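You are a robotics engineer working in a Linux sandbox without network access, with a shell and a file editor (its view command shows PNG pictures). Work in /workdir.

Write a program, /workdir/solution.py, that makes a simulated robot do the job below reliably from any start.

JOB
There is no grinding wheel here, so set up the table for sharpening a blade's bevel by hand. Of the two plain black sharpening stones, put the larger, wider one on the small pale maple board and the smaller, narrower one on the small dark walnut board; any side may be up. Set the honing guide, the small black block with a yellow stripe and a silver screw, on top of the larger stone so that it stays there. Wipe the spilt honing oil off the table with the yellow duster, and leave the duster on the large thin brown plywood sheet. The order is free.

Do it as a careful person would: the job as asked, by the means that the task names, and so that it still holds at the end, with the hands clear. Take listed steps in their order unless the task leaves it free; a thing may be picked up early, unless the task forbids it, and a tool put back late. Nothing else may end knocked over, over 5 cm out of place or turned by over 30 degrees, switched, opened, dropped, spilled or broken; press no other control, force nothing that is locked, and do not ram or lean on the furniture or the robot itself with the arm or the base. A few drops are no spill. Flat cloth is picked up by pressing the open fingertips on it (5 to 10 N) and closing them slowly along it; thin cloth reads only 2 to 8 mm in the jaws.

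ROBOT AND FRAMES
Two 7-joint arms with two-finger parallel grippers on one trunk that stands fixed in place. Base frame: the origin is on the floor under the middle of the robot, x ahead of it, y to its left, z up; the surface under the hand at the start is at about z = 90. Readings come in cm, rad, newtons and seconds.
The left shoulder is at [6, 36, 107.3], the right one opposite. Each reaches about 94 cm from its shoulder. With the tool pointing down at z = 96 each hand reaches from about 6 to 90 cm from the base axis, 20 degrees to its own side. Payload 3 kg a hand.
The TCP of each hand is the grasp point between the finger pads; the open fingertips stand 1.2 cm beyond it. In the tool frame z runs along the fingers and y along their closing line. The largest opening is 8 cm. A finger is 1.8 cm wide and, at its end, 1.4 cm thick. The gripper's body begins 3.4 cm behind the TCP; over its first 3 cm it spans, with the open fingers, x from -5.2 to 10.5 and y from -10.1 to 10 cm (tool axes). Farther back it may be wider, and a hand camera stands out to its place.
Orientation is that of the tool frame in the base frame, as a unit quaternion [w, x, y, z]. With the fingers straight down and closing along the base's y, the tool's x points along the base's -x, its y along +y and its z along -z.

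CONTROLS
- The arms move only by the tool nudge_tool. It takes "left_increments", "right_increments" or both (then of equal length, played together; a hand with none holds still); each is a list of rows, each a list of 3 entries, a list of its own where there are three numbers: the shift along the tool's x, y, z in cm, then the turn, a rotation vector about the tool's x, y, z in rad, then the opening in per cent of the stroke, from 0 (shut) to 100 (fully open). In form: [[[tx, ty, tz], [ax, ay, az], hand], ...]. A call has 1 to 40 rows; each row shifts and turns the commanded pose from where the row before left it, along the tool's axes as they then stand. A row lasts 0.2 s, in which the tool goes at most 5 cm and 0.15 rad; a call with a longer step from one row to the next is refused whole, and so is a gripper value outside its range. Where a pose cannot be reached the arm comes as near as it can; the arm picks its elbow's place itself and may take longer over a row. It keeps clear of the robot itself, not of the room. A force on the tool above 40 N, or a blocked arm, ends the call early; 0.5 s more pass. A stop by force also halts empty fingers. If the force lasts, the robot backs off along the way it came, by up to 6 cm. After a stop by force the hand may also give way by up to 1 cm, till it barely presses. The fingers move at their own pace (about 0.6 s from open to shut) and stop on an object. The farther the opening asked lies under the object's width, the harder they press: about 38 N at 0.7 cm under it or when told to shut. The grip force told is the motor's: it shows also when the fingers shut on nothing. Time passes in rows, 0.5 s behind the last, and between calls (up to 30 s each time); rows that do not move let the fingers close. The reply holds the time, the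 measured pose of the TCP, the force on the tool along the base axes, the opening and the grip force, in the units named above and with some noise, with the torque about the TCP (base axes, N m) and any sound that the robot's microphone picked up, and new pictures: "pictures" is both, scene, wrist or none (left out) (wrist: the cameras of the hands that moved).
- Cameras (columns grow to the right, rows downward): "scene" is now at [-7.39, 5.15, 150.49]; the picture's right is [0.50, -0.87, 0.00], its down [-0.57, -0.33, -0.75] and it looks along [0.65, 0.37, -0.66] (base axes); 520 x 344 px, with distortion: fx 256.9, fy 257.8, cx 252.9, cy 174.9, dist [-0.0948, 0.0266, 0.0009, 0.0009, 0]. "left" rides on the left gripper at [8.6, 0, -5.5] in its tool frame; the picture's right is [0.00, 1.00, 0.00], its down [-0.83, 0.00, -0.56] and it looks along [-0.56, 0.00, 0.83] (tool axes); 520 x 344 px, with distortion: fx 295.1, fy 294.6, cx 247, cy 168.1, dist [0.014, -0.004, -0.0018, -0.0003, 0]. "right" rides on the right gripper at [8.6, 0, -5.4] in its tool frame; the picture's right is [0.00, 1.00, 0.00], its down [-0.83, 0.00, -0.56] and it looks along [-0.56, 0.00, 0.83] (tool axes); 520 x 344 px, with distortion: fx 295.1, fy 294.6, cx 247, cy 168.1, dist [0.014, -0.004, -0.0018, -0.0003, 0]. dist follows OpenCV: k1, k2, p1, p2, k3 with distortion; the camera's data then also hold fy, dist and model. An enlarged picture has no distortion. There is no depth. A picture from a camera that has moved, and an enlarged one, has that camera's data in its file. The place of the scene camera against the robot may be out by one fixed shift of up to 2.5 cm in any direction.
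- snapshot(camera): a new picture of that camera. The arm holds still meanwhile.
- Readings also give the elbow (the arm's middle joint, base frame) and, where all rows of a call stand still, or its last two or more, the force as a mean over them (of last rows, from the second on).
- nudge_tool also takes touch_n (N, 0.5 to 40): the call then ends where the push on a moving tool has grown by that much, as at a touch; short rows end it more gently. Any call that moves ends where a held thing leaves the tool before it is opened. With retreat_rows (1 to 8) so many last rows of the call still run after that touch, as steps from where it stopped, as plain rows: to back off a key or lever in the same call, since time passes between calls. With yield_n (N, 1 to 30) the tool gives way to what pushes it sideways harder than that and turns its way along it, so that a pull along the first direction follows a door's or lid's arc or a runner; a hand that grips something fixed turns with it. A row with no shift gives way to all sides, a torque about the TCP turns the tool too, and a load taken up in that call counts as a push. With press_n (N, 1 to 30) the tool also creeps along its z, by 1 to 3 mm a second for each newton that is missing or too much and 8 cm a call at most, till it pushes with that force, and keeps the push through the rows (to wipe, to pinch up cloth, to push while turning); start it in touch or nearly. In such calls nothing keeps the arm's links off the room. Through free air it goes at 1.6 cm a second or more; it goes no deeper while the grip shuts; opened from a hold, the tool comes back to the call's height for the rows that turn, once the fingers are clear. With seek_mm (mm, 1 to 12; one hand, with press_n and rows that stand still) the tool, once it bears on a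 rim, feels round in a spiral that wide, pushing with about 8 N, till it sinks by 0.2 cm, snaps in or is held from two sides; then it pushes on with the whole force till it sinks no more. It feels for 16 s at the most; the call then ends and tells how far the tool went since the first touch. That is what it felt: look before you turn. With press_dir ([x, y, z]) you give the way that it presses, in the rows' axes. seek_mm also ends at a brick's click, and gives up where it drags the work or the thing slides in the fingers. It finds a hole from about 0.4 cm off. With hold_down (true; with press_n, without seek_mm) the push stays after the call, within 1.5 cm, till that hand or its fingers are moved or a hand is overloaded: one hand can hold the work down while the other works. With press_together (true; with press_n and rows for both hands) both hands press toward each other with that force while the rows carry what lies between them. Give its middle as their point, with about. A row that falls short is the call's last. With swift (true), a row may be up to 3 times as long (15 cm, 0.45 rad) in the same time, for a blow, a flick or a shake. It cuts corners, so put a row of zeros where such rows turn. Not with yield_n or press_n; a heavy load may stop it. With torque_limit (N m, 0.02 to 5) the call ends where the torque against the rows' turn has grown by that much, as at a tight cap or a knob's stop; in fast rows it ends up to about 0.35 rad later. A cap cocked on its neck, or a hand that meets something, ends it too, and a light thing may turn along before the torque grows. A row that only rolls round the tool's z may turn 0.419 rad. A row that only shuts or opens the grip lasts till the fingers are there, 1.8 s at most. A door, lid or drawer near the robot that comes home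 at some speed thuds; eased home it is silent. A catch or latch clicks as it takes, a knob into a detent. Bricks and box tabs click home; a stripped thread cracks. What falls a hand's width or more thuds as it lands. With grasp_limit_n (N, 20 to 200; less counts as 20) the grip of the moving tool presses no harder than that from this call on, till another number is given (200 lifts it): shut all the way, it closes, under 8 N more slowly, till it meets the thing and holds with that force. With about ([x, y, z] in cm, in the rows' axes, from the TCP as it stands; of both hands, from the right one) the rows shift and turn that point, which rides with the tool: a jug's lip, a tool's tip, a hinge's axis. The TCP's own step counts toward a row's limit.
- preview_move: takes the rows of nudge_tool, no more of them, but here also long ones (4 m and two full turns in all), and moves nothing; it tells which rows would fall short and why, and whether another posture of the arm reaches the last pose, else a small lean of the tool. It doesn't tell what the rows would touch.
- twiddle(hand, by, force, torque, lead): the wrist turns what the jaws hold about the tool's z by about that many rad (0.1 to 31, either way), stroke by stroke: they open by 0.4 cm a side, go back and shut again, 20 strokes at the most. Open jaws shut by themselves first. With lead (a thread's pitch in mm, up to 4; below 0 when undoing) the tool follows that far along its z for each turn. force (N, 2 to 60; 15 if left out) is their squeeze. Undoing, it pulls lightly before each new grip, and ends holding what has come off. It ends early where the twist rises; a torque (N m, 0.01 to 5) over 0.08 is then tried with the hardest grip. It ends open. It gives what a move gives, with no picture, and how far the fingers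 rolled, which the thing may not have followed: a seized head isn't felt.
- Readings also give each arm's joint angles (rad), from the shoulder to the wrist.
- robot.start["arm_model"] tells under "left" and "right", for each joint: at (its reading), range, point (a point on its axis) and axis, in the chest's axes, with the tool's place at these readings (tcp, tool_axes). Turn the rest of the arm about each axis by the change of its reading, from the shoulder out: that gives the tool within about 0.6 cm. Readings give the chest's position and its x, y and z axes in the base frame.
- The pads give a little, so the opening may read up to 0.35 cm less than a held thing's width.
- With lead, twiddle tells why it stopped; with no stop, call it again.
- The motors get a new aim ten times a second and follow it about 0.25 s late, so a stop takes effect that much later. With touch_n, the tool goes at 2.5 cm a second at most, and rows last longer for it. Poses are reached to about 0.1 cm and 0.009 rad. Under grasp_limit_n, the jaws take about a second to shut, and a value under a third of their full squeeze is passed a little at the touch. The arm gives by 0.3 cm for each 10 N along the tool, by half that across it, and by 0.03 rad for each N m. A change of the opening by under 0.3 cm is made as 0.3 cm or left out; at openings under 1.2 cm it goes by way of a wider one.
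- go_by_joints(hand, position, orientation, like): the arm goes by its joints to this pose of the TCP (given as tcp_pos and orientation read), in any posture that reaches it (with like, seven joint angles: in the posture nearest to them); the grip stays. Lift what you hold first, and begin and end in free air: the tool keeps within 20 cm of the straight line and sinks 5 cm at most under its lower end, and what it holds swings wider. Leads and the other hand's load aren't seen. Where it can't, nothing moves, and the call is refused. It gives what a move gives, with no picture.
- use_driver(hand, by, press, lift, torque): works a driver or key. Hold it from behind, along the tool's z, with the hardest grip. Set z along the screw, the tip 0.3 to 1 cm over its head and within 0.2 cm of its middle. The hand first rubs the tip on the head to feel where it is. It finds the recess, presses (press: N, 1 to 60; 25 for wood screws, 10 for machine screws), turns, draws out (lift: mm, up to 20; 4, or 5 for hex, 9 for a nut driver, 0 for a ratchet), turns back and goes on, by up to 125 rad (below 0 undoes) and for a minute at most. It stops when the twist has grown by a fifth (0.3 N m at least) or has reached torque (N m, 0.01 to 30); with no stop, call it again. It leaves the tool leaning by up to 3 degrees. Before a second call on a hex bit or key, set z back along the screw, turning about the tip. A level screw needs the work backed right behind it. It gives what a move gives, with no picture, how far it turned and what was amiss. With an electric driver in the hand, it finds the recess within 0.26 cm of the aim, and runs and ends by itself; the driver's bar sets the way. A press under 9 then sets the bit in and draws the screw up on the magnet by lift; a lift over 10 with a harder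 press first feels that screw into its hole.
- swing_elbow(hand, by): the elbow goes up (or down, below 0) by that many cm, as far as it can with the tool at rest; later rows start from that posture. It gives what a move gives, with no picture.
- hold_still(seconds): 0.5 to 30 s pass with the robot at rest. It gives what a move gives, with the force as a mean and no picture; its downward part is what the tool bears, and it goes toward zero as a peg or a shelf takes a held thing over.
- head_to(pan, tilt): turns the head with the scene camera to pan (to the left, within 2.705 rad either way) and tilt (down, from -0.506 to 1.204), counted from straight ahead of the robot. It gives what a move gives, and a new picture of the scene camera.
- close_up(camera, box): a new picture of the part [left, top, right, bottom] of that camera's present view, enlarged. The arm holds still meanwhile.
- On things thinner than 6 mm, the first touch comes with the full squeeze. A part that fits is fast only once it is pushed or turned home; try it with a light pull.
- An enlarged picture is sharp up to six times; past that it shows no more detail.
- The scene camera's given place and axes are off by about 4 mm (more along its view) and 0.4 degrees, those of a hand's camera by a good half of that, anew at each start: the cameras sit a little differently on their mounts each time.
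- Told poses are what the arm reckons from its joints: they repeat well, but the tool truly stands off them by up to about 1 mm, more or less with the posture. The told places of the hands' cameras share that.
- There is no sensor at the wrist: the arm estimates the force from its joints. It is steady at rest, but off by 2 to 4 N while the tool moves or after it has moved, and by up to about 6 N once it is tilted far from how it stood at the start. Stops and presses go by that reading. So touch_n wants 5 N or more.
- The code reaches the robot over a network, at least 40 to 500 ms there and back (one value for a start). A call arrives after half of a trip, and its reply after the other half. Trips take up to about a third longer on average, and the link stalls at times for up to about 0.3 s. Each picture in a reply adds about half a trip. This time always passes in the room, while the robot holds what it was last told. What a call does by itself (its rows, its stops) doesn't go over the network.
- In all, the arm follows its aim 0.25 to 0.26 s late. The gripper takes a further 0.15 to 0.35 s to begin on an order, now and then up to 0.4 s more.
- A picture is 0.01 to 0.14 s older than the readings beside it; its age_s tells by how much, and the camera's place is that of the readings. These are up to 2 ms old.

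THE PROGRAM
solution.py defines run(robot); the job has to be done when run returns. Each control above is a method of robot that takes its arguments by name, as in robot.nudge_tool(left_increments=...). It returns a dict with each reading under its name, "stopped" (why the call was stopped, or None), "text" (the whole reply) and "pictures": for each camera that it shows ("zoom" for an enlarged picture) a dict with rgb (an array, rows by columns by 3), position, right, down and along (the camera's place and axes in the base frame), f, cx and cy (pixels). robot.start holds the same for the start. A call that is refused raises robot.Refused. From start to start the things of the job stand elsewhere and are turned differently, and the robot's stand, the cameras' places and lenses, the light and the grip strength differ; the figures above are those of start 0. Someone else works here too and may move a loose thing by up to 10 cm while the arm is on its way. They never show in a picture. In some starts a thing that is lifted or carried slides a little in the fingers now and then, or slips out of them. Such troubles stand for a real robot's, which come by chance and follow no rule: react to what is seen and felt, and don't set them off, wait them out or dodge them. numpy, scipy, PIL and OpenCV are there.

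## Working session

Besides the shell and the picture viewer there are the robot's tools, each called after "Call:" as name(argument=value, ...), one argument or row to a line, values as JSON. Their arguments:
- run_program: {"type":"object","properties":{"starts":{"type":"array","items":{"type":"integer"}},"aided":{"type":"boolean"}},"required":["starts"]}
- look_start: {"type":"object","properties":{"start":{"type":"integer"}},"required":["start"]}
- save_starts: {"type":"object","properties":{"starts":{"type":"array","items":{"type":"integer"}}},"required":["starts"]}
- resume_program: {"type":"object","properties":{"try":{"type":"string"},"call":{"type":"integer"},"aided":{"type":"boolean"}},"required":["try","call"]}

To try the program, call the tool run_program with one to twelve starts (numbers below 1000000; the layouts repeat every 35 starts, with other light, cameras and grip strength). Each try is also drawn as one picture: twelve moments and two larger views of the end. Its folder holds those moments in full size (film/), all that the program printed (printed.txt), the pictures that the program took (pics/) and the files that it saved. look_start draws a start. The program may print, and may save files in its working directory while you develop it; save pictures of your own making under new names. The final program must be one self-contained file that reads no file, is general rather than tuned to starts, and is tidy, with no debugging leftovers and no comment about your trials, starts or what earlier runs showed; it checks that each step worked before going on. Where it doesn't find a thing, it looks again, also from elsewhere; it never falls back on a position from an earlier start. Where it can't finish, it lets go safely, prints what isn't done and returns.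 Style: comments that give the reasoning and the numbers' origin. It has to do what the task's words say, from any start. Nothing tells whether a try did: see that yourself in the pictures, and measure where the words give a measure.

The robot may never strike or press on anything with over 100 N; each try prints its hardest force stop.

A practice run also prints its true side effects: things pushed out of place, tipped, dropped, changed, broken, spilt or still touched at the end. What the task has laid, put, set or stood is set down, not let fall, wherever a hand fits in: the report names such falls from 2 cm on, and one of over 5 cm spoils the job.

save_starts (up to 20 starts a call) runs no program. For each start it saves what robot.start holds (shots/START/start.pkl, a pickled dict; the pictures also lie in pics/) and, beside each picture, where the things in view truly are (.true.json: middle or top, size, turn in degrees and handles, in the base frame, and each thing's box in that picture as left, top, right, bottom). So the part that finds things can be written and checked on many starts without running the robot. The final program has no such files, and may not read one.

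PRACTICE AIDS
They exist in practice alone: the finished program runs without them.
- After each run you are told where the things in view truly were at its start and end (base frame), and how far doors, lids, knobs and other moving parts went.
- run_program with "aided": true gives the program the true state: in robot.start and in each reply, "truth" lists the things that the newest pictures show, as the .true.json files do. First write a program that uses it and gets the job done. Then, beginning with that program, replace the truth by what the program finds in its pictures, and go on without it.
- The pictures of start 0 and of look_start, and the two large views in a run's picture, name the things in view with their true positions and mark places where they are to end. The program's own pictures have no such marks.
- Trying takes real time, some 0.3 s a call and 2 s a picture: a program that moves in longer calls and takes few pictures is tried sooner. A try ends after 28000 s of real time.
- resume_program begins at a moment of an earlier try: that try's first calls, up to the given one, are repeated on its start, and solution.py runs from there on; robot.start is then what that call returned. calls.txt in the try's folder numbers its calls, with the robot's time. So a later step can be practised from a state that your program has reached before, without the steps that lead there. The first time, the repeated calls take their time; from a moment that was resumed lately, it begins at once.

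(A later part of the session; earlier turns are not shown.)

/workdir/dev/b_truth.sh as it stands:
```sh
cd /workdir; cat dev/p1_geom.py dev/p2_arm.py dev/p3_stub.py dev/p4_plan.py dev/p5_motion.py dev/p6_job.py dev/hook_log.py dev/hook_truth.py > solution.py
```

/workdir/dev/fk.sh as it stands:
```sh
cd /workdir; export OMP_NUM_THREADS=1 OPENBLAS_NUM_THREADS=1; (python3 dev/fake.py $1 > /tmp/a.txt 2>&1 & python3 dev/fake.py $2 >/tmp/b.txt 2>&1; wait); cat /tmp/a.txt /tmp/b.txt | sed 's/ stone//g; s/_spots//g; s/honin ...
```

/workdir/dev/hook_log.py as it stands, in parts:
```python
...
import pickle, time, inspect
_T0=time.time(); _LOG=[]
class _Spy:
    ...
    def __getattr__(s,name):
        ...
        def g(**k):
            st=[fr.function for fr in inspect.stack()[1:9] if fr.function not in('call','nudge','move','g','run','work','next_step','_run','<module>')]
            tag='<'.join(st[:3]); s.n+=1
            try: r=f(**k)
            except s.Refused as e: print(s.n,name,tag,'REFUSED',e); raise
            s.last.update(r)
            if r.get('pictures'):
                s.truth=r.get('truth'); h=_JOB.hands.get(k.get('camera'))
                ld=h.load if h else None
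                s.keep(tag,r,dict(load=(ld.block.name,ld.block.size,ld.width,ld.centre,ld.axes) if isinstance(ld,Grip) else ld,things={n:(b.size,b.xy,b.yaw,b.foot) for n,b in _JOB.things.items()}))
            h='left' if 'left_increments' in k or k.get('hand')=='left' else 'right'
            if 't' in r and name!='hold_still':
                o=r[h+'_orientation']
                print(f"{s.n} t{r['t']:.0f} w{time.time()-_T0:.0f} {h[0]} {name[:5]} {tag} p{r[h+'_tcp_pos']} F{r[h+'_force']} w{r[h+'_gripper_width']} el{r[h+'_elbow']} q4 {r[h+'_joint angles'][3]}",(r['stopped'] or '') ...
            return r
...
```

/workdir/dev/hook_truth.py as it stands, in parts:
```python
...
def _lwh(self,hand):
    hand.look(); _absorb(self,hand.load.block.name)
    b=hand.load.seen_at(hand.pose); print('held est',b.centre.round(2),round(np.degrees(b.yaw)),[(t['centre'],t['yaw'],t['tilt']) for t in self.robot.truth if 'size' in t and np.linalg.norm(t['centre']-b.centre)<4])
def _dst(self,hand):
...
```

Call:
run_program(
  starts=[1,13,18,0],
  aided=true,
)

```text
start 1: the program ran to its end; ended at 223 s after 115 calls; force stops 0; side effects: none; picture: runs/004_start1/film.png
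truly, at the start (base frame, cm): sharpening stone middle [62.1, 18.7, 95.4], turned 116.0 degrees; figured maple sample middle [72.1, -4.2, 90.9], turned -135.0 degrees; sharpening stone middle [79.6, 18.8, 95.2], turned 125.0 degrees; walnut cover plate middle [86.3, 8.0, 90.6], turned 42.0 degrees; honing guide middle [54.2, 2.9, 92.2], turned 31.0 degrees; yellow duster middle [93.5, 26.7, 90.4], its own corners [[90.8, 42.6, 90.6], [78.2, 25.1, 90.5], [96.1, 11.7, 90.5], [108.9, 28.3, 90.6]], 96% lying open; thin plywood offcut middle [53.0, -20.5, 90.3], turned -45.0 degrees
truly, at the end (base frame, cm): sharpening stone middle [72.1, -4.1, 97.2], turned 105.0 degrees; figured maple sample middle [72.1, -4.2, 90.9], turned -135.0 degrees; sharpening stone middle [86.4, 7.9, 96.4], turned 72.0 degrees; walnut cover plate middle [86.3, 8.0, 90.6], turned 42.0 degrees; honing guide middle [72.1, -4.1, 104.8], turned -75.0 degrees; yellow duster middle [50.1, -17.9, 92.8], its own corners [[49.4, -15.4, 90.9], [45.3, -25.9, 91.1], [48.8, -19.7, 90.9], [54.9, -13.8, 91.0]], 26% lying open; thin plywood offcut middle [53.0, -20.5, 90.3], turned -45.0 degrees
truly, parts that move: bevel tongue turns from 0 (shut) to 175 (open) degrees: 9 at the start, 9 to 9 on the way, 9 at the end
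.0 el[9.6, 37.21, 139.71] q4 1.607 
87 t179 w687 r go_by travel<pick_up<move_block p[53.1, 1.64, 119.0] F[0.6, -0.5, 2.4] w8.0 el[19.69, -25.71, 135.1] q4 1.332 
89 t181 w690 r nudge pick_up<move_block<bring_home p[56.35, 4.16, 100.2] F[-1.9, 0.3, 2.0] w5.2 el[23.39, -22.7, 131.48] q4 1.541 
91 t186 w696 r nudge pick_up<move_block<bring_home p[54.77, 3.34, 92.25] F[0.1, 0.1, 1.9] w5.2 el[24.0, -22.2, 130.79] q4 1.705 
93 t188 w702 r nudge jaws<pick_up<move_block p[54.78, 3.36, 92.26] F[-0.4, -0.3, 4.5] w2.6 el[24.0, -22.2, 130.79] q4 1.705 
94 t189 w704 r nudge pick_up<move_block<bring_home p[54.81, 3.21, 94.22] F[-0.5, -0.6, -0.1] w2.6 el[23.48, -22.59, 131.4] q4 1.695 
95 t196 w722 r nudge carry<set_down<move_block p[72.33, -4.75, 106.92] F[-0.3, 1.0, -1.7] w2.6 el[28.09, -24.61, 128.5] q4 1.215 
held est [ 72.13  -4.04 106.31] -74 [([72.1, -4.1, 106.9], -75.0, 0)]
97 t198 w726 r nudge set_down<move_block<bring_home p[72.29, -4.8, 105.73] F[-0.8, 1.0, 0.1] w2.6 el[28.01, -24.6, 128.59] q4 1.253 
98 t200 w732 r nudge let_go<set_down<move_block p[72.29, -4.84, 104.87] F[-2.2, 1.3, -0.6] w2.6 el[28.11, -24.5, 128.51] q4 1.265 stopped in row 12 (right hand): the force on the tool changed by as much as was asked; the commanded pose now lies on the row's line, as far along as 
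99 t203 w736 r nudge jaws<let_go<set_down p[72.29, -4.84, 104.87] F[-2.2, 1.1, -1.1] w3.3 el[28.1, -24.49, 128.4] q4 1.265 
100 t205 w738 r nudge jaws<let_go<set_down p[72.29, -4.84, 104.87] F[-2.2, 1.1, -1.1] w5.2 el[28.1, -24.49, 128.4] q4 1.265 
101 t207 w741 r nudge let_go<set_down<move_block p[72.76, -6.47, 112.65] F[-1.0, 1.2, -0.5] w5.2 el[28.4, -25.6, 128.71] q4 1.08 
103 t209 w744 r nudge rise<set_down<move_block p[70.35, -7.44, 119.04] F[-1.6, 0.3, 0.3] w5.2 el[26.69, -26.52, 130.71] q4 1.052 
104 t212 w748 r go_by travel<_survey<_run_code p[51.9, -16.2, 131.04] F[-1.2, 1.0, 0.6] w5.2 el[9.39, -34.49, 139.71] q4 1.613 
105 t214 w750 l go_by travel<_survey<_run_code p[54.21, 22.89, 131.02] F[-0.6, -0.5, 1.3] w8.0 el[9.61, 34.9, 139.7] q4 1.613 
107 t217 w753 l nudge _survey p[54.3, 22.99, 131.03] F[-1.0, -0.7, 0.4] w8.0 el[9.7, 35.1, 139.7] q4 1.609 
109 t219 w756 l nudge _survey p[50.41, 24.05, 131.02] F[0.5, -2.1, 0.0] w8.0 el[17.49, 33.5, 137.72] q4 1.262 
112 t221 w761 r nudge _survey p[51.89, -16.21, 130.91] F[0.4, 0.9, 0.8] w8.0 el[9.3, -34.31, 139.68] q4 1.616 
114 t223 w764 r nudge _survey p[48.23, -17.84, 131.1] F[-1.6, 0.2, 2.0] w8.0 el[16.69, -32.49, 138.02] q4 1.29

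start 13: the program ran to its end; ended at 230 s after 113 calls; force stops 0; side effects: none; picture: runs/004_start13/film.png
truly, at the start (base frame, cm): sharpening stone middle [63.6, -0.4, 95.4], turned -43.0 degrees; figured maple sample middle [69.8, -23.8, 90.9], turned 73.0 degrees; sharpening stone middle [59.1, -15.1, 95.2], turned -167.0 degrees; walnut cover plate middle [80.0, -11.3, 90.6], turned -127.0 degrees; honing guide middle [46.1, -20.9, 92.2], turned 167.0 degrees; yellow duster middle [93.5, 5.5, 90.4], its own corners [[90.8, 21.4, 90.6], [78.2, 3.8, 90.5], [96.1, -9.5, 90.5], [108.9, 7.1, 90.6]], 96% lying open; thin plywood offcut middle [53.0, -41.7, 90.3], turned -45.0 degrees
truly, at the end (base frame, cm): sharpening stone middle [69.8, -23.8, 97.2], turned -47.0 degrees; figured maple sample middle [69.8, -23.8, 90.9], turned 73.0 degrees; sharpening stone middle [80.0, -11.4, 96.4], turned -172.0 degrees; walnut cover plate middle [80.0, -11.3, 90.6], turned -127.0 degrees; honing guide middle [69.8, -23.7, 104.8], turned 133.0 degrees; yellow duster middle [50.7, -41.1, 92.7], its own corners [[51.4, -35.2, 90.9], [43.6, -37.2, 90.9], [50.3, -37.6, 91.0], [52.3, -39.5, 90.8]], 27% lying open; thin plywood offcut middle [53.0, -41.7, 90.3], turned -45.0 degrees
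truly, parts that move: bevel tongue turns from 0 (shut) to 175 (open) degrees: 9 at the start, 9 to 9 on the way, 9 at the end
86 w702 r go_by travel<pick_up<move_block p[46.07, -20.9, 119.05] F[1.6, 0.6, 1.4] w5.19 el[1.08, -37.71, 139.51] q4 2.192 
87 t188 w706 r nudge pick_up<move_block<bring_home p[46.06, -20.81, 99.75] F[0.3, -0.8, 3.2] w5.19 el[5.91, -35.78, 139.99] q4 2.56 
89 t192 w712 r nudge pick_up<move_block<bring_home p[46.06, -20.92, 91.92] F[-0.8, -2.1, 2.4] w5.19 el[11.01, -33.99, 139.51] q4 2.628 
91 t195 w717 r nudge jaws<pick_up<move_block p[46.06, -20.92, 91.94] F[0.0, -2.2, 2.5] w2.6 el[11.01, -33.99, 139.51] q4 2.623 
92 t196 w720 r nudge pick_up<move_block<bring_home p[46.15, -20.91, 93.96] F[-0.7, -0.2, -0.3] w2.6 el[9.52, -34.49, 139.7] q4 2.615 
93 t202 w735 r nudge carry<set_down<move_block p[69.86, -23.74, 106.41] F[-1.3, -0.5, 1.2] w2.6 el[23.39, -32.19, 134.72] q4 1.651 
held est [ 69.88 -23.76 106.12] -227 [([69.9, -23.8, 106.7], 133.0, 0)]
95 t204 w739 r nudge set_down<move_block<bring_home p[69.74, -23.72, 105.41] F[-1.2, -0.1, 1.0] w2.6 el[23.32, -32.19, 134.69] q4 1.686 
96 t206 w744 r nudge let_go<set_down<move_block p[69.8, -23.73, 104.54] F[-0.7, -0.7, 2.5] w2.6 el[23.61, -32.09, 134.51] q4 1.693 stopped in row 10 (right hand): the force on the tool changed by as much as was asked; the commanded pose now lies on the row's line, as far along as 
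97 t209 w748 r nudge jaws<let_go<set_down p[69.8, -23.72, 104.54] F[-0.8, -0.6, 2.6] w3.3 el[23.61, -32.09, 134.51] q4 1.693 
98 t211 w750 r nudge jaws<let_go<set_down p[69.8, -23.72, 104.54] F[-0.8, -0.5, 2.5] w5.19 el[23.61, -32.09, 134.51] q4 1.693 
99 t213 w753 r nudge let_go<set_down<move_block p[69.74, -23.72, 112.58] F[-0.1, -0.1, -0.1] w5.19 el[22.5, -32.39, 135.29] q4 1.546 
101 t215 w757 r nudge rise<set_down<move_block p[68.3, -24.08, 118.97] F[0.0, 0.1, -1.8] w5.19 el[21.21, -32.69, 136.0] q4 1.45 
102 t218 w761 r go_by travel<_survey<_run_code p[55.89, -39.3, 130.98] F[-0.2, -0.5, 2.4] w5.19 el[9.82, -36.29, 139.7] q4 1.613 
103 t220 w763 l go_by travel<_survey<_run_code p[53.95, 21.6, 130.98] F[-0.5, 1.9, 1.0] w7.99 el[9.6, 34.79, 139.7] q4 1.611 
105 t223 w767 l nudge _survey p[53.95, 21.85, 130.96] F[0.5, 3.3, 1.0] w7.99 el[9.58, 34.99, 139.69] q4 1.614 
107 t225 w770 l nudge _survey p[50.04, 22.83, 131.11] F[-0.8, 0.6, 0.7] w7.99 el[17.29, 33.27, 137.8] q4 1.267 
110 t227 w775 r nudge _survey p[55.87, -39.42, 130.98] F[-1.1, 0.8, 1.7] w8.01 el[9.71, -36.12, 139.7] q4 1.614 
112 t230 w778 r nudge _survey p[51.91, -39.14, 131.03] F[0.6, -1.5, 1.7] w8.01 el[18.19, -36.79, 137.6] q4 1.239

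start 18: the program ran to its end; ended at 251 s after 134 calls; force stops 0; side effects: none; picture: runs/004_start18/film.png
truly, at the start (base frame, cm): sharpening stone middle [28.2, 14.8, 95.4], turned 135.0 degrees; figured maple sample middle [57.9, 38.4, 90.9], turned -174.0 degrees; sharpening stone middle [28.1, 31.5, 95.2], turned -21.0 degrees; walnut cover plate middle [48.0, 60.0, 90.6], turned 92.0 degrees; honing guide middle [33.8, 36.3, 92.2], turned -107.0 degrees; yellow duster middle [47.2, 75.2, 90.5], its own corners [[34.1, 84.4, 90.6], [37.8, 63.2, 90.8], [59.5, 66.2, 90.5], [57.1, 87.1, 90.6]], 95% lying open; thin plywood offcut middle [50.7, 11.4, 90.3], turned 0.0 degrees
truly, at the end (base frame, cm): sharpening stone middle [57.9, 38.5, 97.2], turned 141.0 degrees; figured maple sample middle [57.9, 38.4, 90.9], turned -174.0 degrees; sharpening stone middle [48.0, 59.9, 96.4], turned -13.0 degrees; walnut cover plate middle [48.0, 60.0, 90.6], turned 92.0 degrees; honing guide middle [58.0, 38.5, 104.8], turned 141.0 degrees; yellow duster middle [50.3, 11.6, 92.4], its own corners [[50.6, 11.4, 90.9], [44.4, 13.2, 90.8], [53.2, 2.4, 91.0], [51.3, 17.1, 91.1]], 36% lying open; thin plywood offcut middle [50.7, 11.4, 90.3], turned 0.0 degrees
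truly, parts that move: bevel tongue turns from 0 (shut) to 175 (open) degrees: 9 at the start, 9 to 9 on the way, 9 at the end; bevel locking knob turns from 0 (shut) to 120 (open) degrees: 0 at the start, 0 to 0 on the way, 0 at the end
5.21 el[9.7, -35.61, 139.7] q4 1.614 
106 t206 w691 l go_by travel<pick_up<move_block p[45.63, 34.48, 118.99] F[0.6, 0.5, 0.1] w5.21 el[5.49, 36.0, 140.0] q4 2.019 
108 t208 w695 l nudge pick_up<move_block<bring_home p[45.73, 34.57, 99.92] F[0.7, 0.7, 0.6] w5.21 el[9.79, 36.1, 139.69] q4 2.381 
110 t213 w701 l nudge pick_up<move_block<bring_home p[42.85, 33.57, 92.59] F[1.2, 1.0, 0.6] w5.21 el[11.31, 35.92, 139.49] q4 2.55 
112 t216 w706 l nudge jaws<pick_up<move_block p[42.87, 33.62, 92.61] F[1.2, 0.2, 0.4] w2.6 el[11.31, 35.92, 139.49] q4 2.55 
113 t217 w709 l nudge pick_up<move_block<bring_home p[42.89, 33.55, 94.43] F[0.7, 0.7, -1.5] w2.6 el[10.11, 35.88, 139.71] q4 2.532 
114 t223 w724 l nudge carry<set_down<move_block p[58.45, 37.97, 107.12] F[-0.7, 2.0, -0.6] w2.6 el[18.0, 35.5, 137.71] q4 1.881 
held est [ 57.79  38.49 106.17] 141 [([57.8, 38.5, 106.7], 141.0, 0)]
116 t224 w728 l nudge set_down<move_block<bring_home p[58.63, 38.0, 106.13] F[0.3, -0.8, 0.0] w2.6 el[18.31, 35.49, 137.59] q4 1.894 
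117 t227 w734 l nudge let_go<set_down<move_block p[58.62, 38.0, 105.22] F[2.1, 0.3, 0.2] w2.6 el[18.41, 35.5, 137.51] q4 1.915 stopped in row 10 (left hand): the force on the tool changed by as much as was asked; the commanded pose now lies on the row's line, as far along as t
118 t230 w738 l nudge jaws<let_go<set_down p[58.61, 37.99, 105.22] F[1.7, 0.3, 0.0] w3.3 el[18.41, 35.5, 137.51] q4 1.915 
119 t232 w740 l nudge jaws<let_go<set_down p[58.61, 37.99, 105.22] F[1.7, 0.2, 0.1] w5.21 el[18.41, 35.5, 137.51] q4 1.915 
120 t234 w743 l nudge let_go<set_down<move_block p[60.95, 36.14, 112.61] F[1.0, 0.3, 0.2] w5.21 el[19.6, 34.99, 137.0] q4 1.667 
122 t236 w746 l nudge rise<set_down<move_block p[60.89, 36.14, 119.02] F[1.5, 0.3, -0.6] w5.21 el[19.6, 34.99, 137.0] q4 1.504 
123 t238 w749 l go_by travel<_survey<_run_code p[51.82, 56.22, 130.94] F[1.1, -0.7, 0.7] w5.21 el[9.5, 37.7, 139.7] q4 1.613 
124 t240 w751 r go_by travel<_survey<_run_code p[39.93, 0.74, 131.0] F[-0.5, -2.0, -0.5] w5.21 el[8.52, -33.11, 139.69] q4 1.611 
126 t244 w755 l nudge _survey p[51.66, 56.29, 131.03] F[1.1, 0.0, 0.8] w8.0 el[9.3, 37.89, 139.72] q4 1.611 
128 t246 w759 l nudge _survey p[48.08, 54.63, 131.07] F[1.4, 0.5, -0.2] w8.0 el[16.61, 39.5, 138.01] q4 1.297 
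131 t249 w764 r nudge _survey p[40.12, 0.51, 130.98] F[0.2, -0.6, -0.5] w8.0 el[8.31, -33.0, 139.7] q4 1.613 
133 t251 w767 r nudge _survey p[37.32, -2.39, 131.09] F[-0.7, -2.1, -0.8] w8.0 el[12.4, -31.08, 138.9] q4 1.442

start 0: the program ran to its end; ended at 274 s after 139 calls; force stops 0; side effects: none; picture: runs/004_start0/film.png
truly, at the start (base frame, cm): sharpening stone middle [37.9, 36.6, 95.4], turned -88.0 degrees; figured maple sample middle [64.0, 33.0, 90.9], turned -90.0 degrees; sharpening stone middle [38.2, 60.5, 95.2], turned 128.0 degrees; walnut cover plate middle [63.5, 47.8, 90.6], turned 154.0 degrees; honing guide middle [38.8, 9.6, 92.2], turned -158.0 degrees; yellow duster middle [57.2, 70.0, 90.4], its own corners [[44.1, 79.3, 90.6], [47.6, 58.0, 90.5], [69.7, 61.3, 90.5], [67.0, 82.0, 90.6]], 96% lying open; thin plywood offcut middle [62.0, 8.0, 90.3], turned 0.0 degrees
truly, at the end (base frame, cm): sharpening stone middle [64.0, 33.2, 97.2], turned -89.0 degrees; figured maple sample middle [64.0, 33.0, 90.9], turned -90.0 degrees; sharpening stone middle [63.6, 47.8, 96.4], turned 124.0 degrees; walnut cover plate middle [63.5, 47.8, 90.6], turned 154.0 degrees; honing guide middle [64.1, 33.2, 104.8], turned -89.0 degrees; yellow duster middle [60.8, 8.4, 92.4], its own corners [[58.8, 9.5, 90.9], [55.5, 6.1, 91.1], [64.0, 4.1, 90.9], [61.7, 15.8, 91.0]], 32% lying open; thin plywood offcut middle [62.0, 8.0, 90.3], turned 0.0 degrees
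truly, parts that move: bevel tongue turns from 0 (shut) to 175 (open) degrees: 9 at the start, 9 to 9 on the way, 9 at the end
.7] q4 1.609 
111 t223 w696 l go_by travel<pick_up<move_block p[41.03, 10.45, 119.0] F[-0.7, -1.4, 1.7] w7.95 el[4.08, 37.11, 139.9] q4 2.091 
113 t226 w700 l nudge pick_up<move_block<bring_home p[40.98, 10.47, 100.11] F[-1.4, -0.8, 2.2] w5.15 el[7.69, 34.72, 139.91] q4 2.456 
115 t230 w706 l nudge pick_up<move_block<bring_home p[39.49, 9.78, 92.34] F[-0.5, 0.1, 1.3] w5.15 el[11.1, 32.3, 139.3] q4 2.548 
117 t234 w712 l nudge jaws<pick_up<move_block p[39.47, 9.8, 92.25] F[-0.8, -0.5, 2.0] w2.61 el[11.22, 32.2, 139.29] q4 2.548 
118 t235 w715 l nudge pick_up<move_block<bring_home p[39.46, 9.88, 94.36] F[-0.4, -1.0, -1.5] w2.61 el[9.9, 33.0, 139.6] q4 2.536 
119 t242 w733 l nudge carry<set_down<move_block p[63.91, 33.93, 106.96] F[-0.8, 0.3, -0.4] w2.61 el[17.3, 35.6, 137.9] q4 1.958 
held est [ 63.92  33.24 106.35] -89 [([63.9, 33.2, 106.9], -89.0, 1)]
121 t244 w738 l nudge set_down<move_block<bring_home p[64.02, 33.83, 105.67] F[0.0, -1.2, -0.4] w2.61 el[17.81, 35.48, 137.8] q4 1.969 
122 t247 w744 l nudge let_go<set_down<move_block p[64.02, 33.96, 104.84] F[0.1, 0.2, 0.6] w2.61 el[18.12, 35.5, 137.61] q4 1.979 stopped in row 10 (left hand): the force on the tool changed by as much as was asked; the commanded pose now lies on the row's line, as far along as t
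123 t250 w748 l nudge jaws<let_go<set_down p[64.02, 33.96, 104.86] F[0.1, -0.6, 0.7] w3.3 el[18.12, 35.5, 137.61] q4 1.977 
124 t252 w750 l nudge jaws<let_go<set_down p[64.02, 33.96, 104.86] F[0.1, -0.9, 0.7] w5.21 el[18.12, 35.5, 137.61] q4 1.977 
125 t254 w754 l nudge let_go<set_down<move_block p[63.99, 35.63, 112.63] F[0.2, -0.3, -0.6] w5.21 el[16.39, 36.09, 138.21] q4 1.843 
127 t256 w757 l nudge rise<set_down<move_block p[63.47, 35.64, 119.02] F[-0.3, -0.4, 1.0] w5.21 el[15.3, 36.41, 138.59] q4 1.73 
128 t259 w760 l go_by travel<_survey<_run_code p[55.24, 44.54, 131.0] F[-0.7, -1.0, 0.7] w5.21 el[9.71, 37.01, 139.69] q4 1.611 
129 t262 w763 r go_by travel<_survey<_run_code p[44.14, -3.67, 131.04] F[0.8, -0.4, -1.5] w7.99 el[8.9, -33.39, 139.7] q4 1.606 
131 t264 w767 l nudge _survey p[55.29, 44.49, 131.0] F[-0.6, -1.2, 1.4] w7.99 el[9.71, 37.19, 139.7] q4 1.609 
133 t267 w771 l nudge _survey p[51.32, 43.91, 130.93] F[-0.5, -0.1, 2.2] w7.99 el[17.79, 37.29, 137.68] q4 1.258 
136 t270 w776 r nudge _survey p[44.11, -3.56, 130.93] F[0.9, -0.8, -0.5] w7.99 el[8.5, -33.21, 139.7] q4 1.618 
138 t273 w782 r nudge _survey p[40.97, -6.16, 130.98] F[2.0, -2.1, 0.4] w7.99 el[13.69, -31.22, 138.69] q4 1.398
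```

```bash
cd /workdir; ls runs
```

```text
002_start7
003_start0
003_start1
003_start12
003_start13
004_start0
004_start1
004_start13
004_start18
```

```bash
cd /workdir
sed -i 's/^_T0=time.time(); _LOG=\[\]/_T0=time.time(); _LOG=[]; _TR=[]\ndef _pr(*a): _TR.append(" ".join(map(str,a)))/; s/e: print(s.n/e: _pr(s.n/; s/^                print(f"{s.n} t/                _pr(f"{s.n} t/; s/    finally: pickle.dump(_LOG,open(.log.pkl.,.wb.))/    finally: pickle.dump(_LOG,open("log.pkl","wb")); open("trace.txt","w").write("\\n".join(_TR))/' dev/hook_log.py; sed -i "s/print('held est'/_pr('held est'/" dev/hook_truth.py
ls runs/004_start1 | head; grep -E 'cloth|pinch|wipe|duster|held est|let_go<set|Troub|sound' runs/004_start1/printed.txt | sed 's/ el\[.*q4/ q4/; s/stopped in row/STOP/; s/(left hand).*//; s/(right hand).*//' | cut -c1-170
```

```text
calls.txt
film
film.png
log.pkl
pics
printed.txt
solution.py
held est [72.16 -4.22 99.08] 105 [([72.1, -4.2, 99.1], 105.0, 0)]
28 t47 w92 r nudge let_go<set_down<move_block p[71.71, -4.22, 100.24] F[-0.8, 0.6, -1.2] w4.6 q4 1.578 STOP 11 
29 t50 w96 r nudge jaws<let_go<set_down p[71.73, -4.28, 100.26] F[0.1, 0.2, 1.0] w5.3 q4 1.58 
30 t52 w99 r nudge jaws<let_go<set_down p[71.73, -4.28, 100.26] F[0.1, 0.2, 0.9] w7.2 q4 1.58 
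31 t54 w102 r nudge let_go<set_down<move_block p[70.11, -4.67, 108.03] F[-1.3, -0.1, -0.1] w7.2 q4 1.56 
held est [86.3   7.93 98.32] -288 [([86.4, 7.9, 98.4], 72.0, 1)]
46 t85 w160 l nudge let_go<set_down<move_block p[85.62, 8.19, 99.31] F[-0.3, -0.2, -1.0] w3.4 q4 1.246 STOP 11 
47 t86 w164 l nudge jaws<let_go<set_down p[85.64, 8.19, 99.33] F[-0.3, -0.4, 1.0] w4.06 q4 1.244 
48 t88 w166 l nudge jaws<let_go<set_down p[85.64, 8.18, 99.33] F[-0.3, -0.4, 1.1] w6.05 q4 1.244 
49 t91 w170 l nudge let_go<set_down<move_block p[81.68, 9.46, 106.14] F[-1.1, -0.3, 0.0] w6.05 q4 1.457 
53 t97 w181 l go_by travel<use_duster p[81.29, 28.25, 119.04] F[-0.1, -0.8, -0.3] w6.05 q4 1.627 
54 t98 w183 l nudge jaws<use_duster p[81.28, 28.24, 119.02] F[-0.3, -0.9, -0.5] w8.0 q4 1.635 
56 t100 w186 l nudge use_duster p[87.25, 27.65, 105.77] F[-0.7, -0.7, 0.9] w8.0 q4 1.501 
58 t102 w190 l nudge pinch_up<use_duster p[93.48, 27.1, 94.84] F[0.8, -0.7, -1.6] w8.0 q4 1.117 
59 t106 w201 l nudge pinch_up<use_duster p[93.49, 27.07, 91.93] F[-0.2, -0.2, 1.4] w8.0 q4 1.103 STOP 13 
60 t116 w269 l nudge pinch_up<use_duster p[93.52, 27.0, 91.83] F[-2.6, 0.2, 8.2] w0.46 q4 1.103 
61 t120 w300 l nudge lift_cloth<use_duster p[81.0, 28.27, 119.75] F[0.1, 0.3, -1.6] w0.46 q4 1.628 
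62 t122 w316 l nudge lower_cloth<use_duster p[63.57, 25.55, 120.2] F[-1.0, -0.3, 1.0] w0.46 q4 1.642 
63 t125 w342 l nudge lower_cloth<use_duster p[69.52, 24.65, 94.89] F[-0.4, -0.6, 1.9] w0.46 q4 1.817 
64 t127 w368 l nudge lower_cloth<use_duster p[69.57, 24.47, 93.13] F[-1.2, -1.2, 4.3] w0.46 q4 1.824 STOP 8 
65 t129 w382 l nudge wipe<use_duster p[69.59, 24.49, 93.04] F[-1.3, -0.4, 5.5] w0.46 q4 1.826 
66 t134 w445 l nudge wipe<use_duster p[70.45, 20.55, 92.79] F[-0.1, 2.8, 7.1] w0.46 q4 1.745 
67 t140 w503 l nudge wipe<use_duster p[65.18, 28.33, 92.83] F[-0.8, -3.4, 4.6] w0.46 q4 2.032 
68 t143 w533 l nudge lift_cloth<use_duster p[62.37, 28.87, 119.86] F[-0.8, -0.6, 0.7] w0.46 q4 1.719 
69 t147 w564 l nudge lower_cloth<use_duster p[45.78, -11.89, 120.4] F[0.5, -0.5, -0.7] w0.46 q4 1.468 
70 t150 w590 l nudge lower_cloth<use_duster p[52.94, -20.45, 96.22] F[-0.2, -0.5, 0.6] w0.46 q4 1.318 
71 t152 w612 l nudge lower_cloth<use_duster p[53.08, -20.53, 93.55] F[0.0, 1.2, 4.2] w0.46 q4 1.337 
72 t156 w646 l nudge jaws<use_duster p[53.07, -20.58, 93.68] F[-0.4, 0.4, 1.3] w5.03 q4 1.33 
73 t159 w656 l nudge use_duster p[45.04, -10.73, 122.57] F[0.4, -1.9, -0.7] w5.04 q4 1.464 
74 t164 w662 l go_by travel<_survey<use_duster p[54.24, 22.98, 130.98] F[-0.1, -1.0, 1.0] w5.04 q4 1.609 
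75 t166 w665 r go_by travel<_survey<use_duster p[51.9, -16.15, 130.99] F[0.0, 0.3, 0.6] w7.2 q4 1.613 
77 t168 w669 l nudge _survey<use_duster p[54.25, 23.0, 131.07] F[0.2, -0.5, 1.3] w8.0 q4 1.613 
79 t171 w672 l nudge _survey<use_duster p[50.45, 23.95, 130.97] F[0.4, -0.1, 1.8] w8.0 q4 1.265 
82 t173 w677 r nudge _survey<use_duster p[51.87, -16.15, 131.0] F[-0.3, -0.1, 0.7] w8.0 q4 1.614 
84 t175 w680 r nudge _survey<use_duster p[48.23, -17.82, 131.05] F[-0.7, 0.7, 1.0] w8.0 q4 1.293 
held est [ 72.13  -4.04 106.31] -74 [([72.1, -4.1, 106.9], -75.0, 0)]
98 t200 w732 r nudge let_go<set_down<move_block p[72.29, -4.84, 104.87] F[-2.2, 1.3, -0.6] w2.6 q4 1.265 STOP 12 
99 t203 w736 r nudge jaws<let_go<set_down p[72.29, -4.84, 104.87] F[-2.2, 1.1, -1.1] w3.3 q4 1.265 
100 t205 w738 r nudge jaws<let_go<set_down p[72.29, -4.84, 104.87] F[-2.2, 1.1, -1.1] w5.2 q4 1.265 
101 t207 w741 r nudge let_go<set_down<move_block p[72.76, -6.47, 112.65] F[-1.0, 1.2, -0.5] w5.2 q4 1.08 
```

View /workdir/runs/004_start1/film.png

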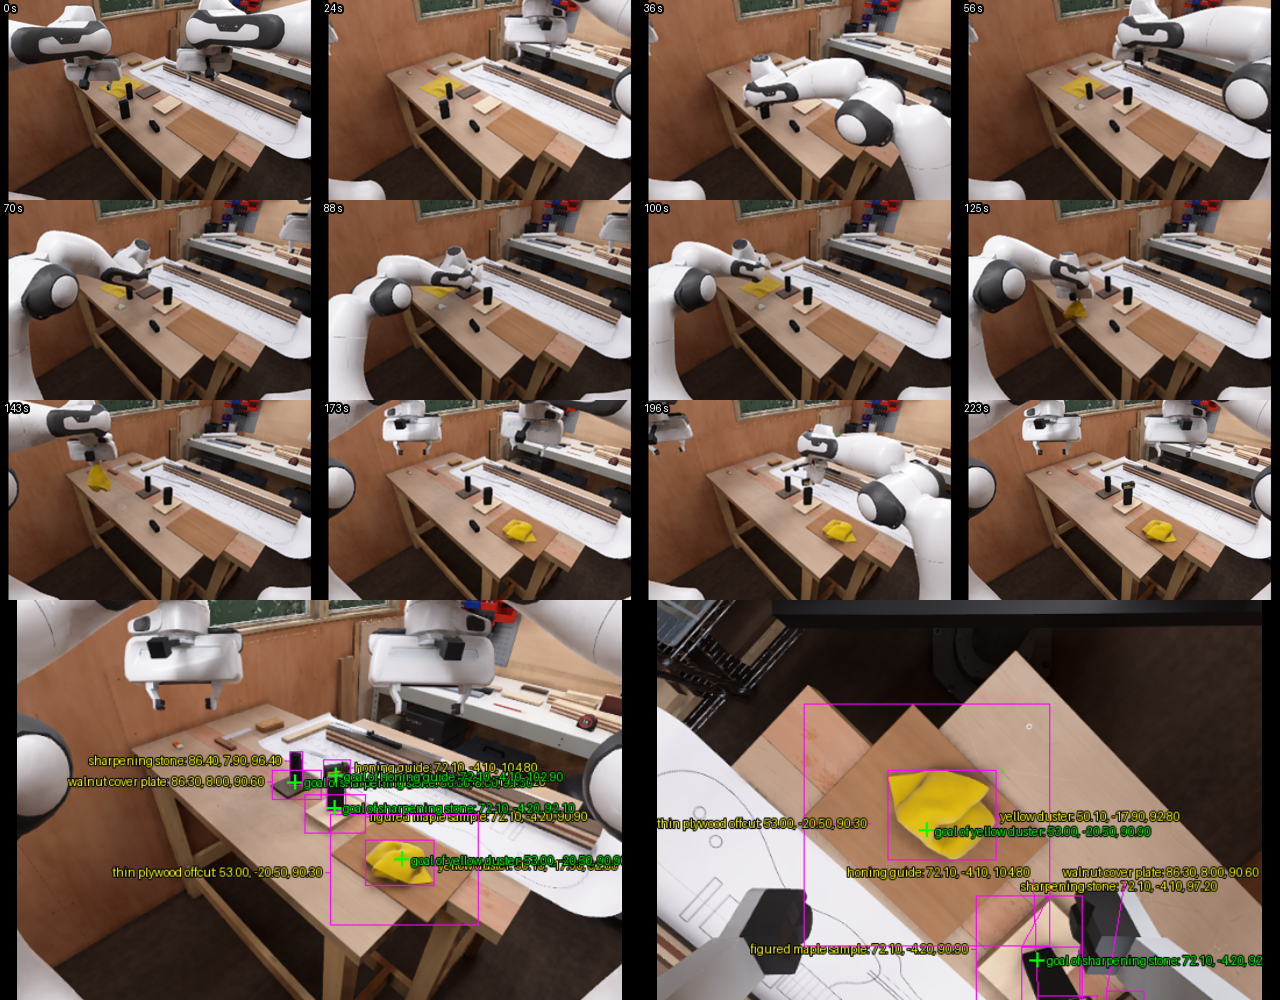

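```bash
cd /workdir; ls -la . dev runs; wc -l dev/*.py
```

```text
.:
total 92
drwxr-xr-x  8 agent agent  4096 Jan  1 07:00 .
drwxr-xr-x 22 root  root   4096 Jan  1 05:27 ..
drwxr-xr-x  2 agent agent  4096 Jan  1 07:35 dev
drwxr-xr-x  2 agent agent  4096 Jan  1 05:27 pics
drwxr-xr-x 11 agent agent  4096 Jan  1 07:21 runs
drwxr-xr-x 22 agent agent  4096 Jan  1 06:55 shots
-rw-r--r--  1 agent agent 54111 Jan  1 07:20 solution.py
drwxr-xr-x  3 agent agent  4096 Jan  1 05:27 start0
drwxr-xr-x  2 agent agent  4096 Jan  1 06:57 view

dev:
total 120
drwxr-xr-x 2 agent agent  4096 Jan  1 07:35 .
drwxr-xr-x 8 agent agent  4096 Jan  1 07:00 ..
-rw-r--r-- 1 agent agent   155 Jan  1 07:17 b_truth.sh
-rw-r--r-- 1 agent agent  2702 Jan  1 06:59 base.py
-rw-r--r-- 1 agent agent  1964 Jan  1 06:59 e1.py
-rw-r--r-- 1 agent agent  1017 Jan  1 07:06 e2.py
-rw-r--r-- 1 agent agent  4152 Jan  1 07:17 fake.py
-rw-r--r-- 1 agent agent   241 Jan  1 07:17 fk.sh
-rw-r--r-- 1 agent agent  2171 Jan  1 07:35 hook_log.py
-rw-r--r-- 1 agent agent  2735 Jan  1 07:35 hook_truth.py
-rw-r--r-- 1 agent agent   547 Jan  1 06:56 mont.py
-rw-r--r-- 1 agent agent  5609 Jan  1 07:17 p1_geom.py
-rw-r--r-- 1 agent agent  7056 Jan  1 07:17 p2_arm.py
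-rw-r--r-- 1 agent agent    77 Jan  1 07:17 p3_stub.py
-rw-r--r-- 1 agent agent  9354 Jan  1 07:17 p4_plan.py
-rw-r--r-- 1 agent agent  5574 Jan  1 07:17 p5_motion.py
-rw-r--r-- 1 agent agent 21628 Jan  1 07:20 p6_job.py
-rw-r--r-- 1 agent agent   620 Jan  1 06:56 summ.py
-rw-r--r-- 1 agent agent  1880 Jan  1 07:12 t_plan.py

runs:
total 44
drwxr-xr-x 11 agent agent 4096 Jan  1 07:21 .
drwxr-xr-x  8 agent agent 4096 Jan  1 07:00 ..
drwxr-xr-x  4 agent agent 4096 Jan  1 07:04 002_start7
drwxr-xr-x  4 agent agent 4096 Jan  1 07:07 003_start0
drwxr-xr-x  4 agent agent 4096 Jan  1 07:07 003_start1
drwxr-xr-x  4 agent agent 4096 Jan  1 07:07 003_start12
drwxr-xr-x  4 agent agent 4096 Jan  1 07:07 003_start13
drwxr-xr-x  4 agent agent 4096 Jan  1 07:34 004_start0
drwxr-xr-x  4 agent agent 4096 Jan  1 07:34 004_start1
drwxr-xr-x  4 agent agent 4096 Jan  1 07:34 004_start13
drwxr-xr-x  4 agent agent 4096 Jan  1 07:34 004_start18
   53 dev/base.py
   26 dev/e1.py
   12 dev/e2.py
   57 dev/fake.py
   37 dev/hook_log.py
   44 dev/hook_truth.py
   11 dev/mont.py
  158 dev/p1_geom.py
  138 dev/p2_arm.py
    2 dev/p3_stub.py
  198 dev/p4_plan.py
  117 dev/p5_motion.py
  435 dev/p6_job.py
   10 dev/summ.py
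   29 dev/t_plan.py
 1327 total
```

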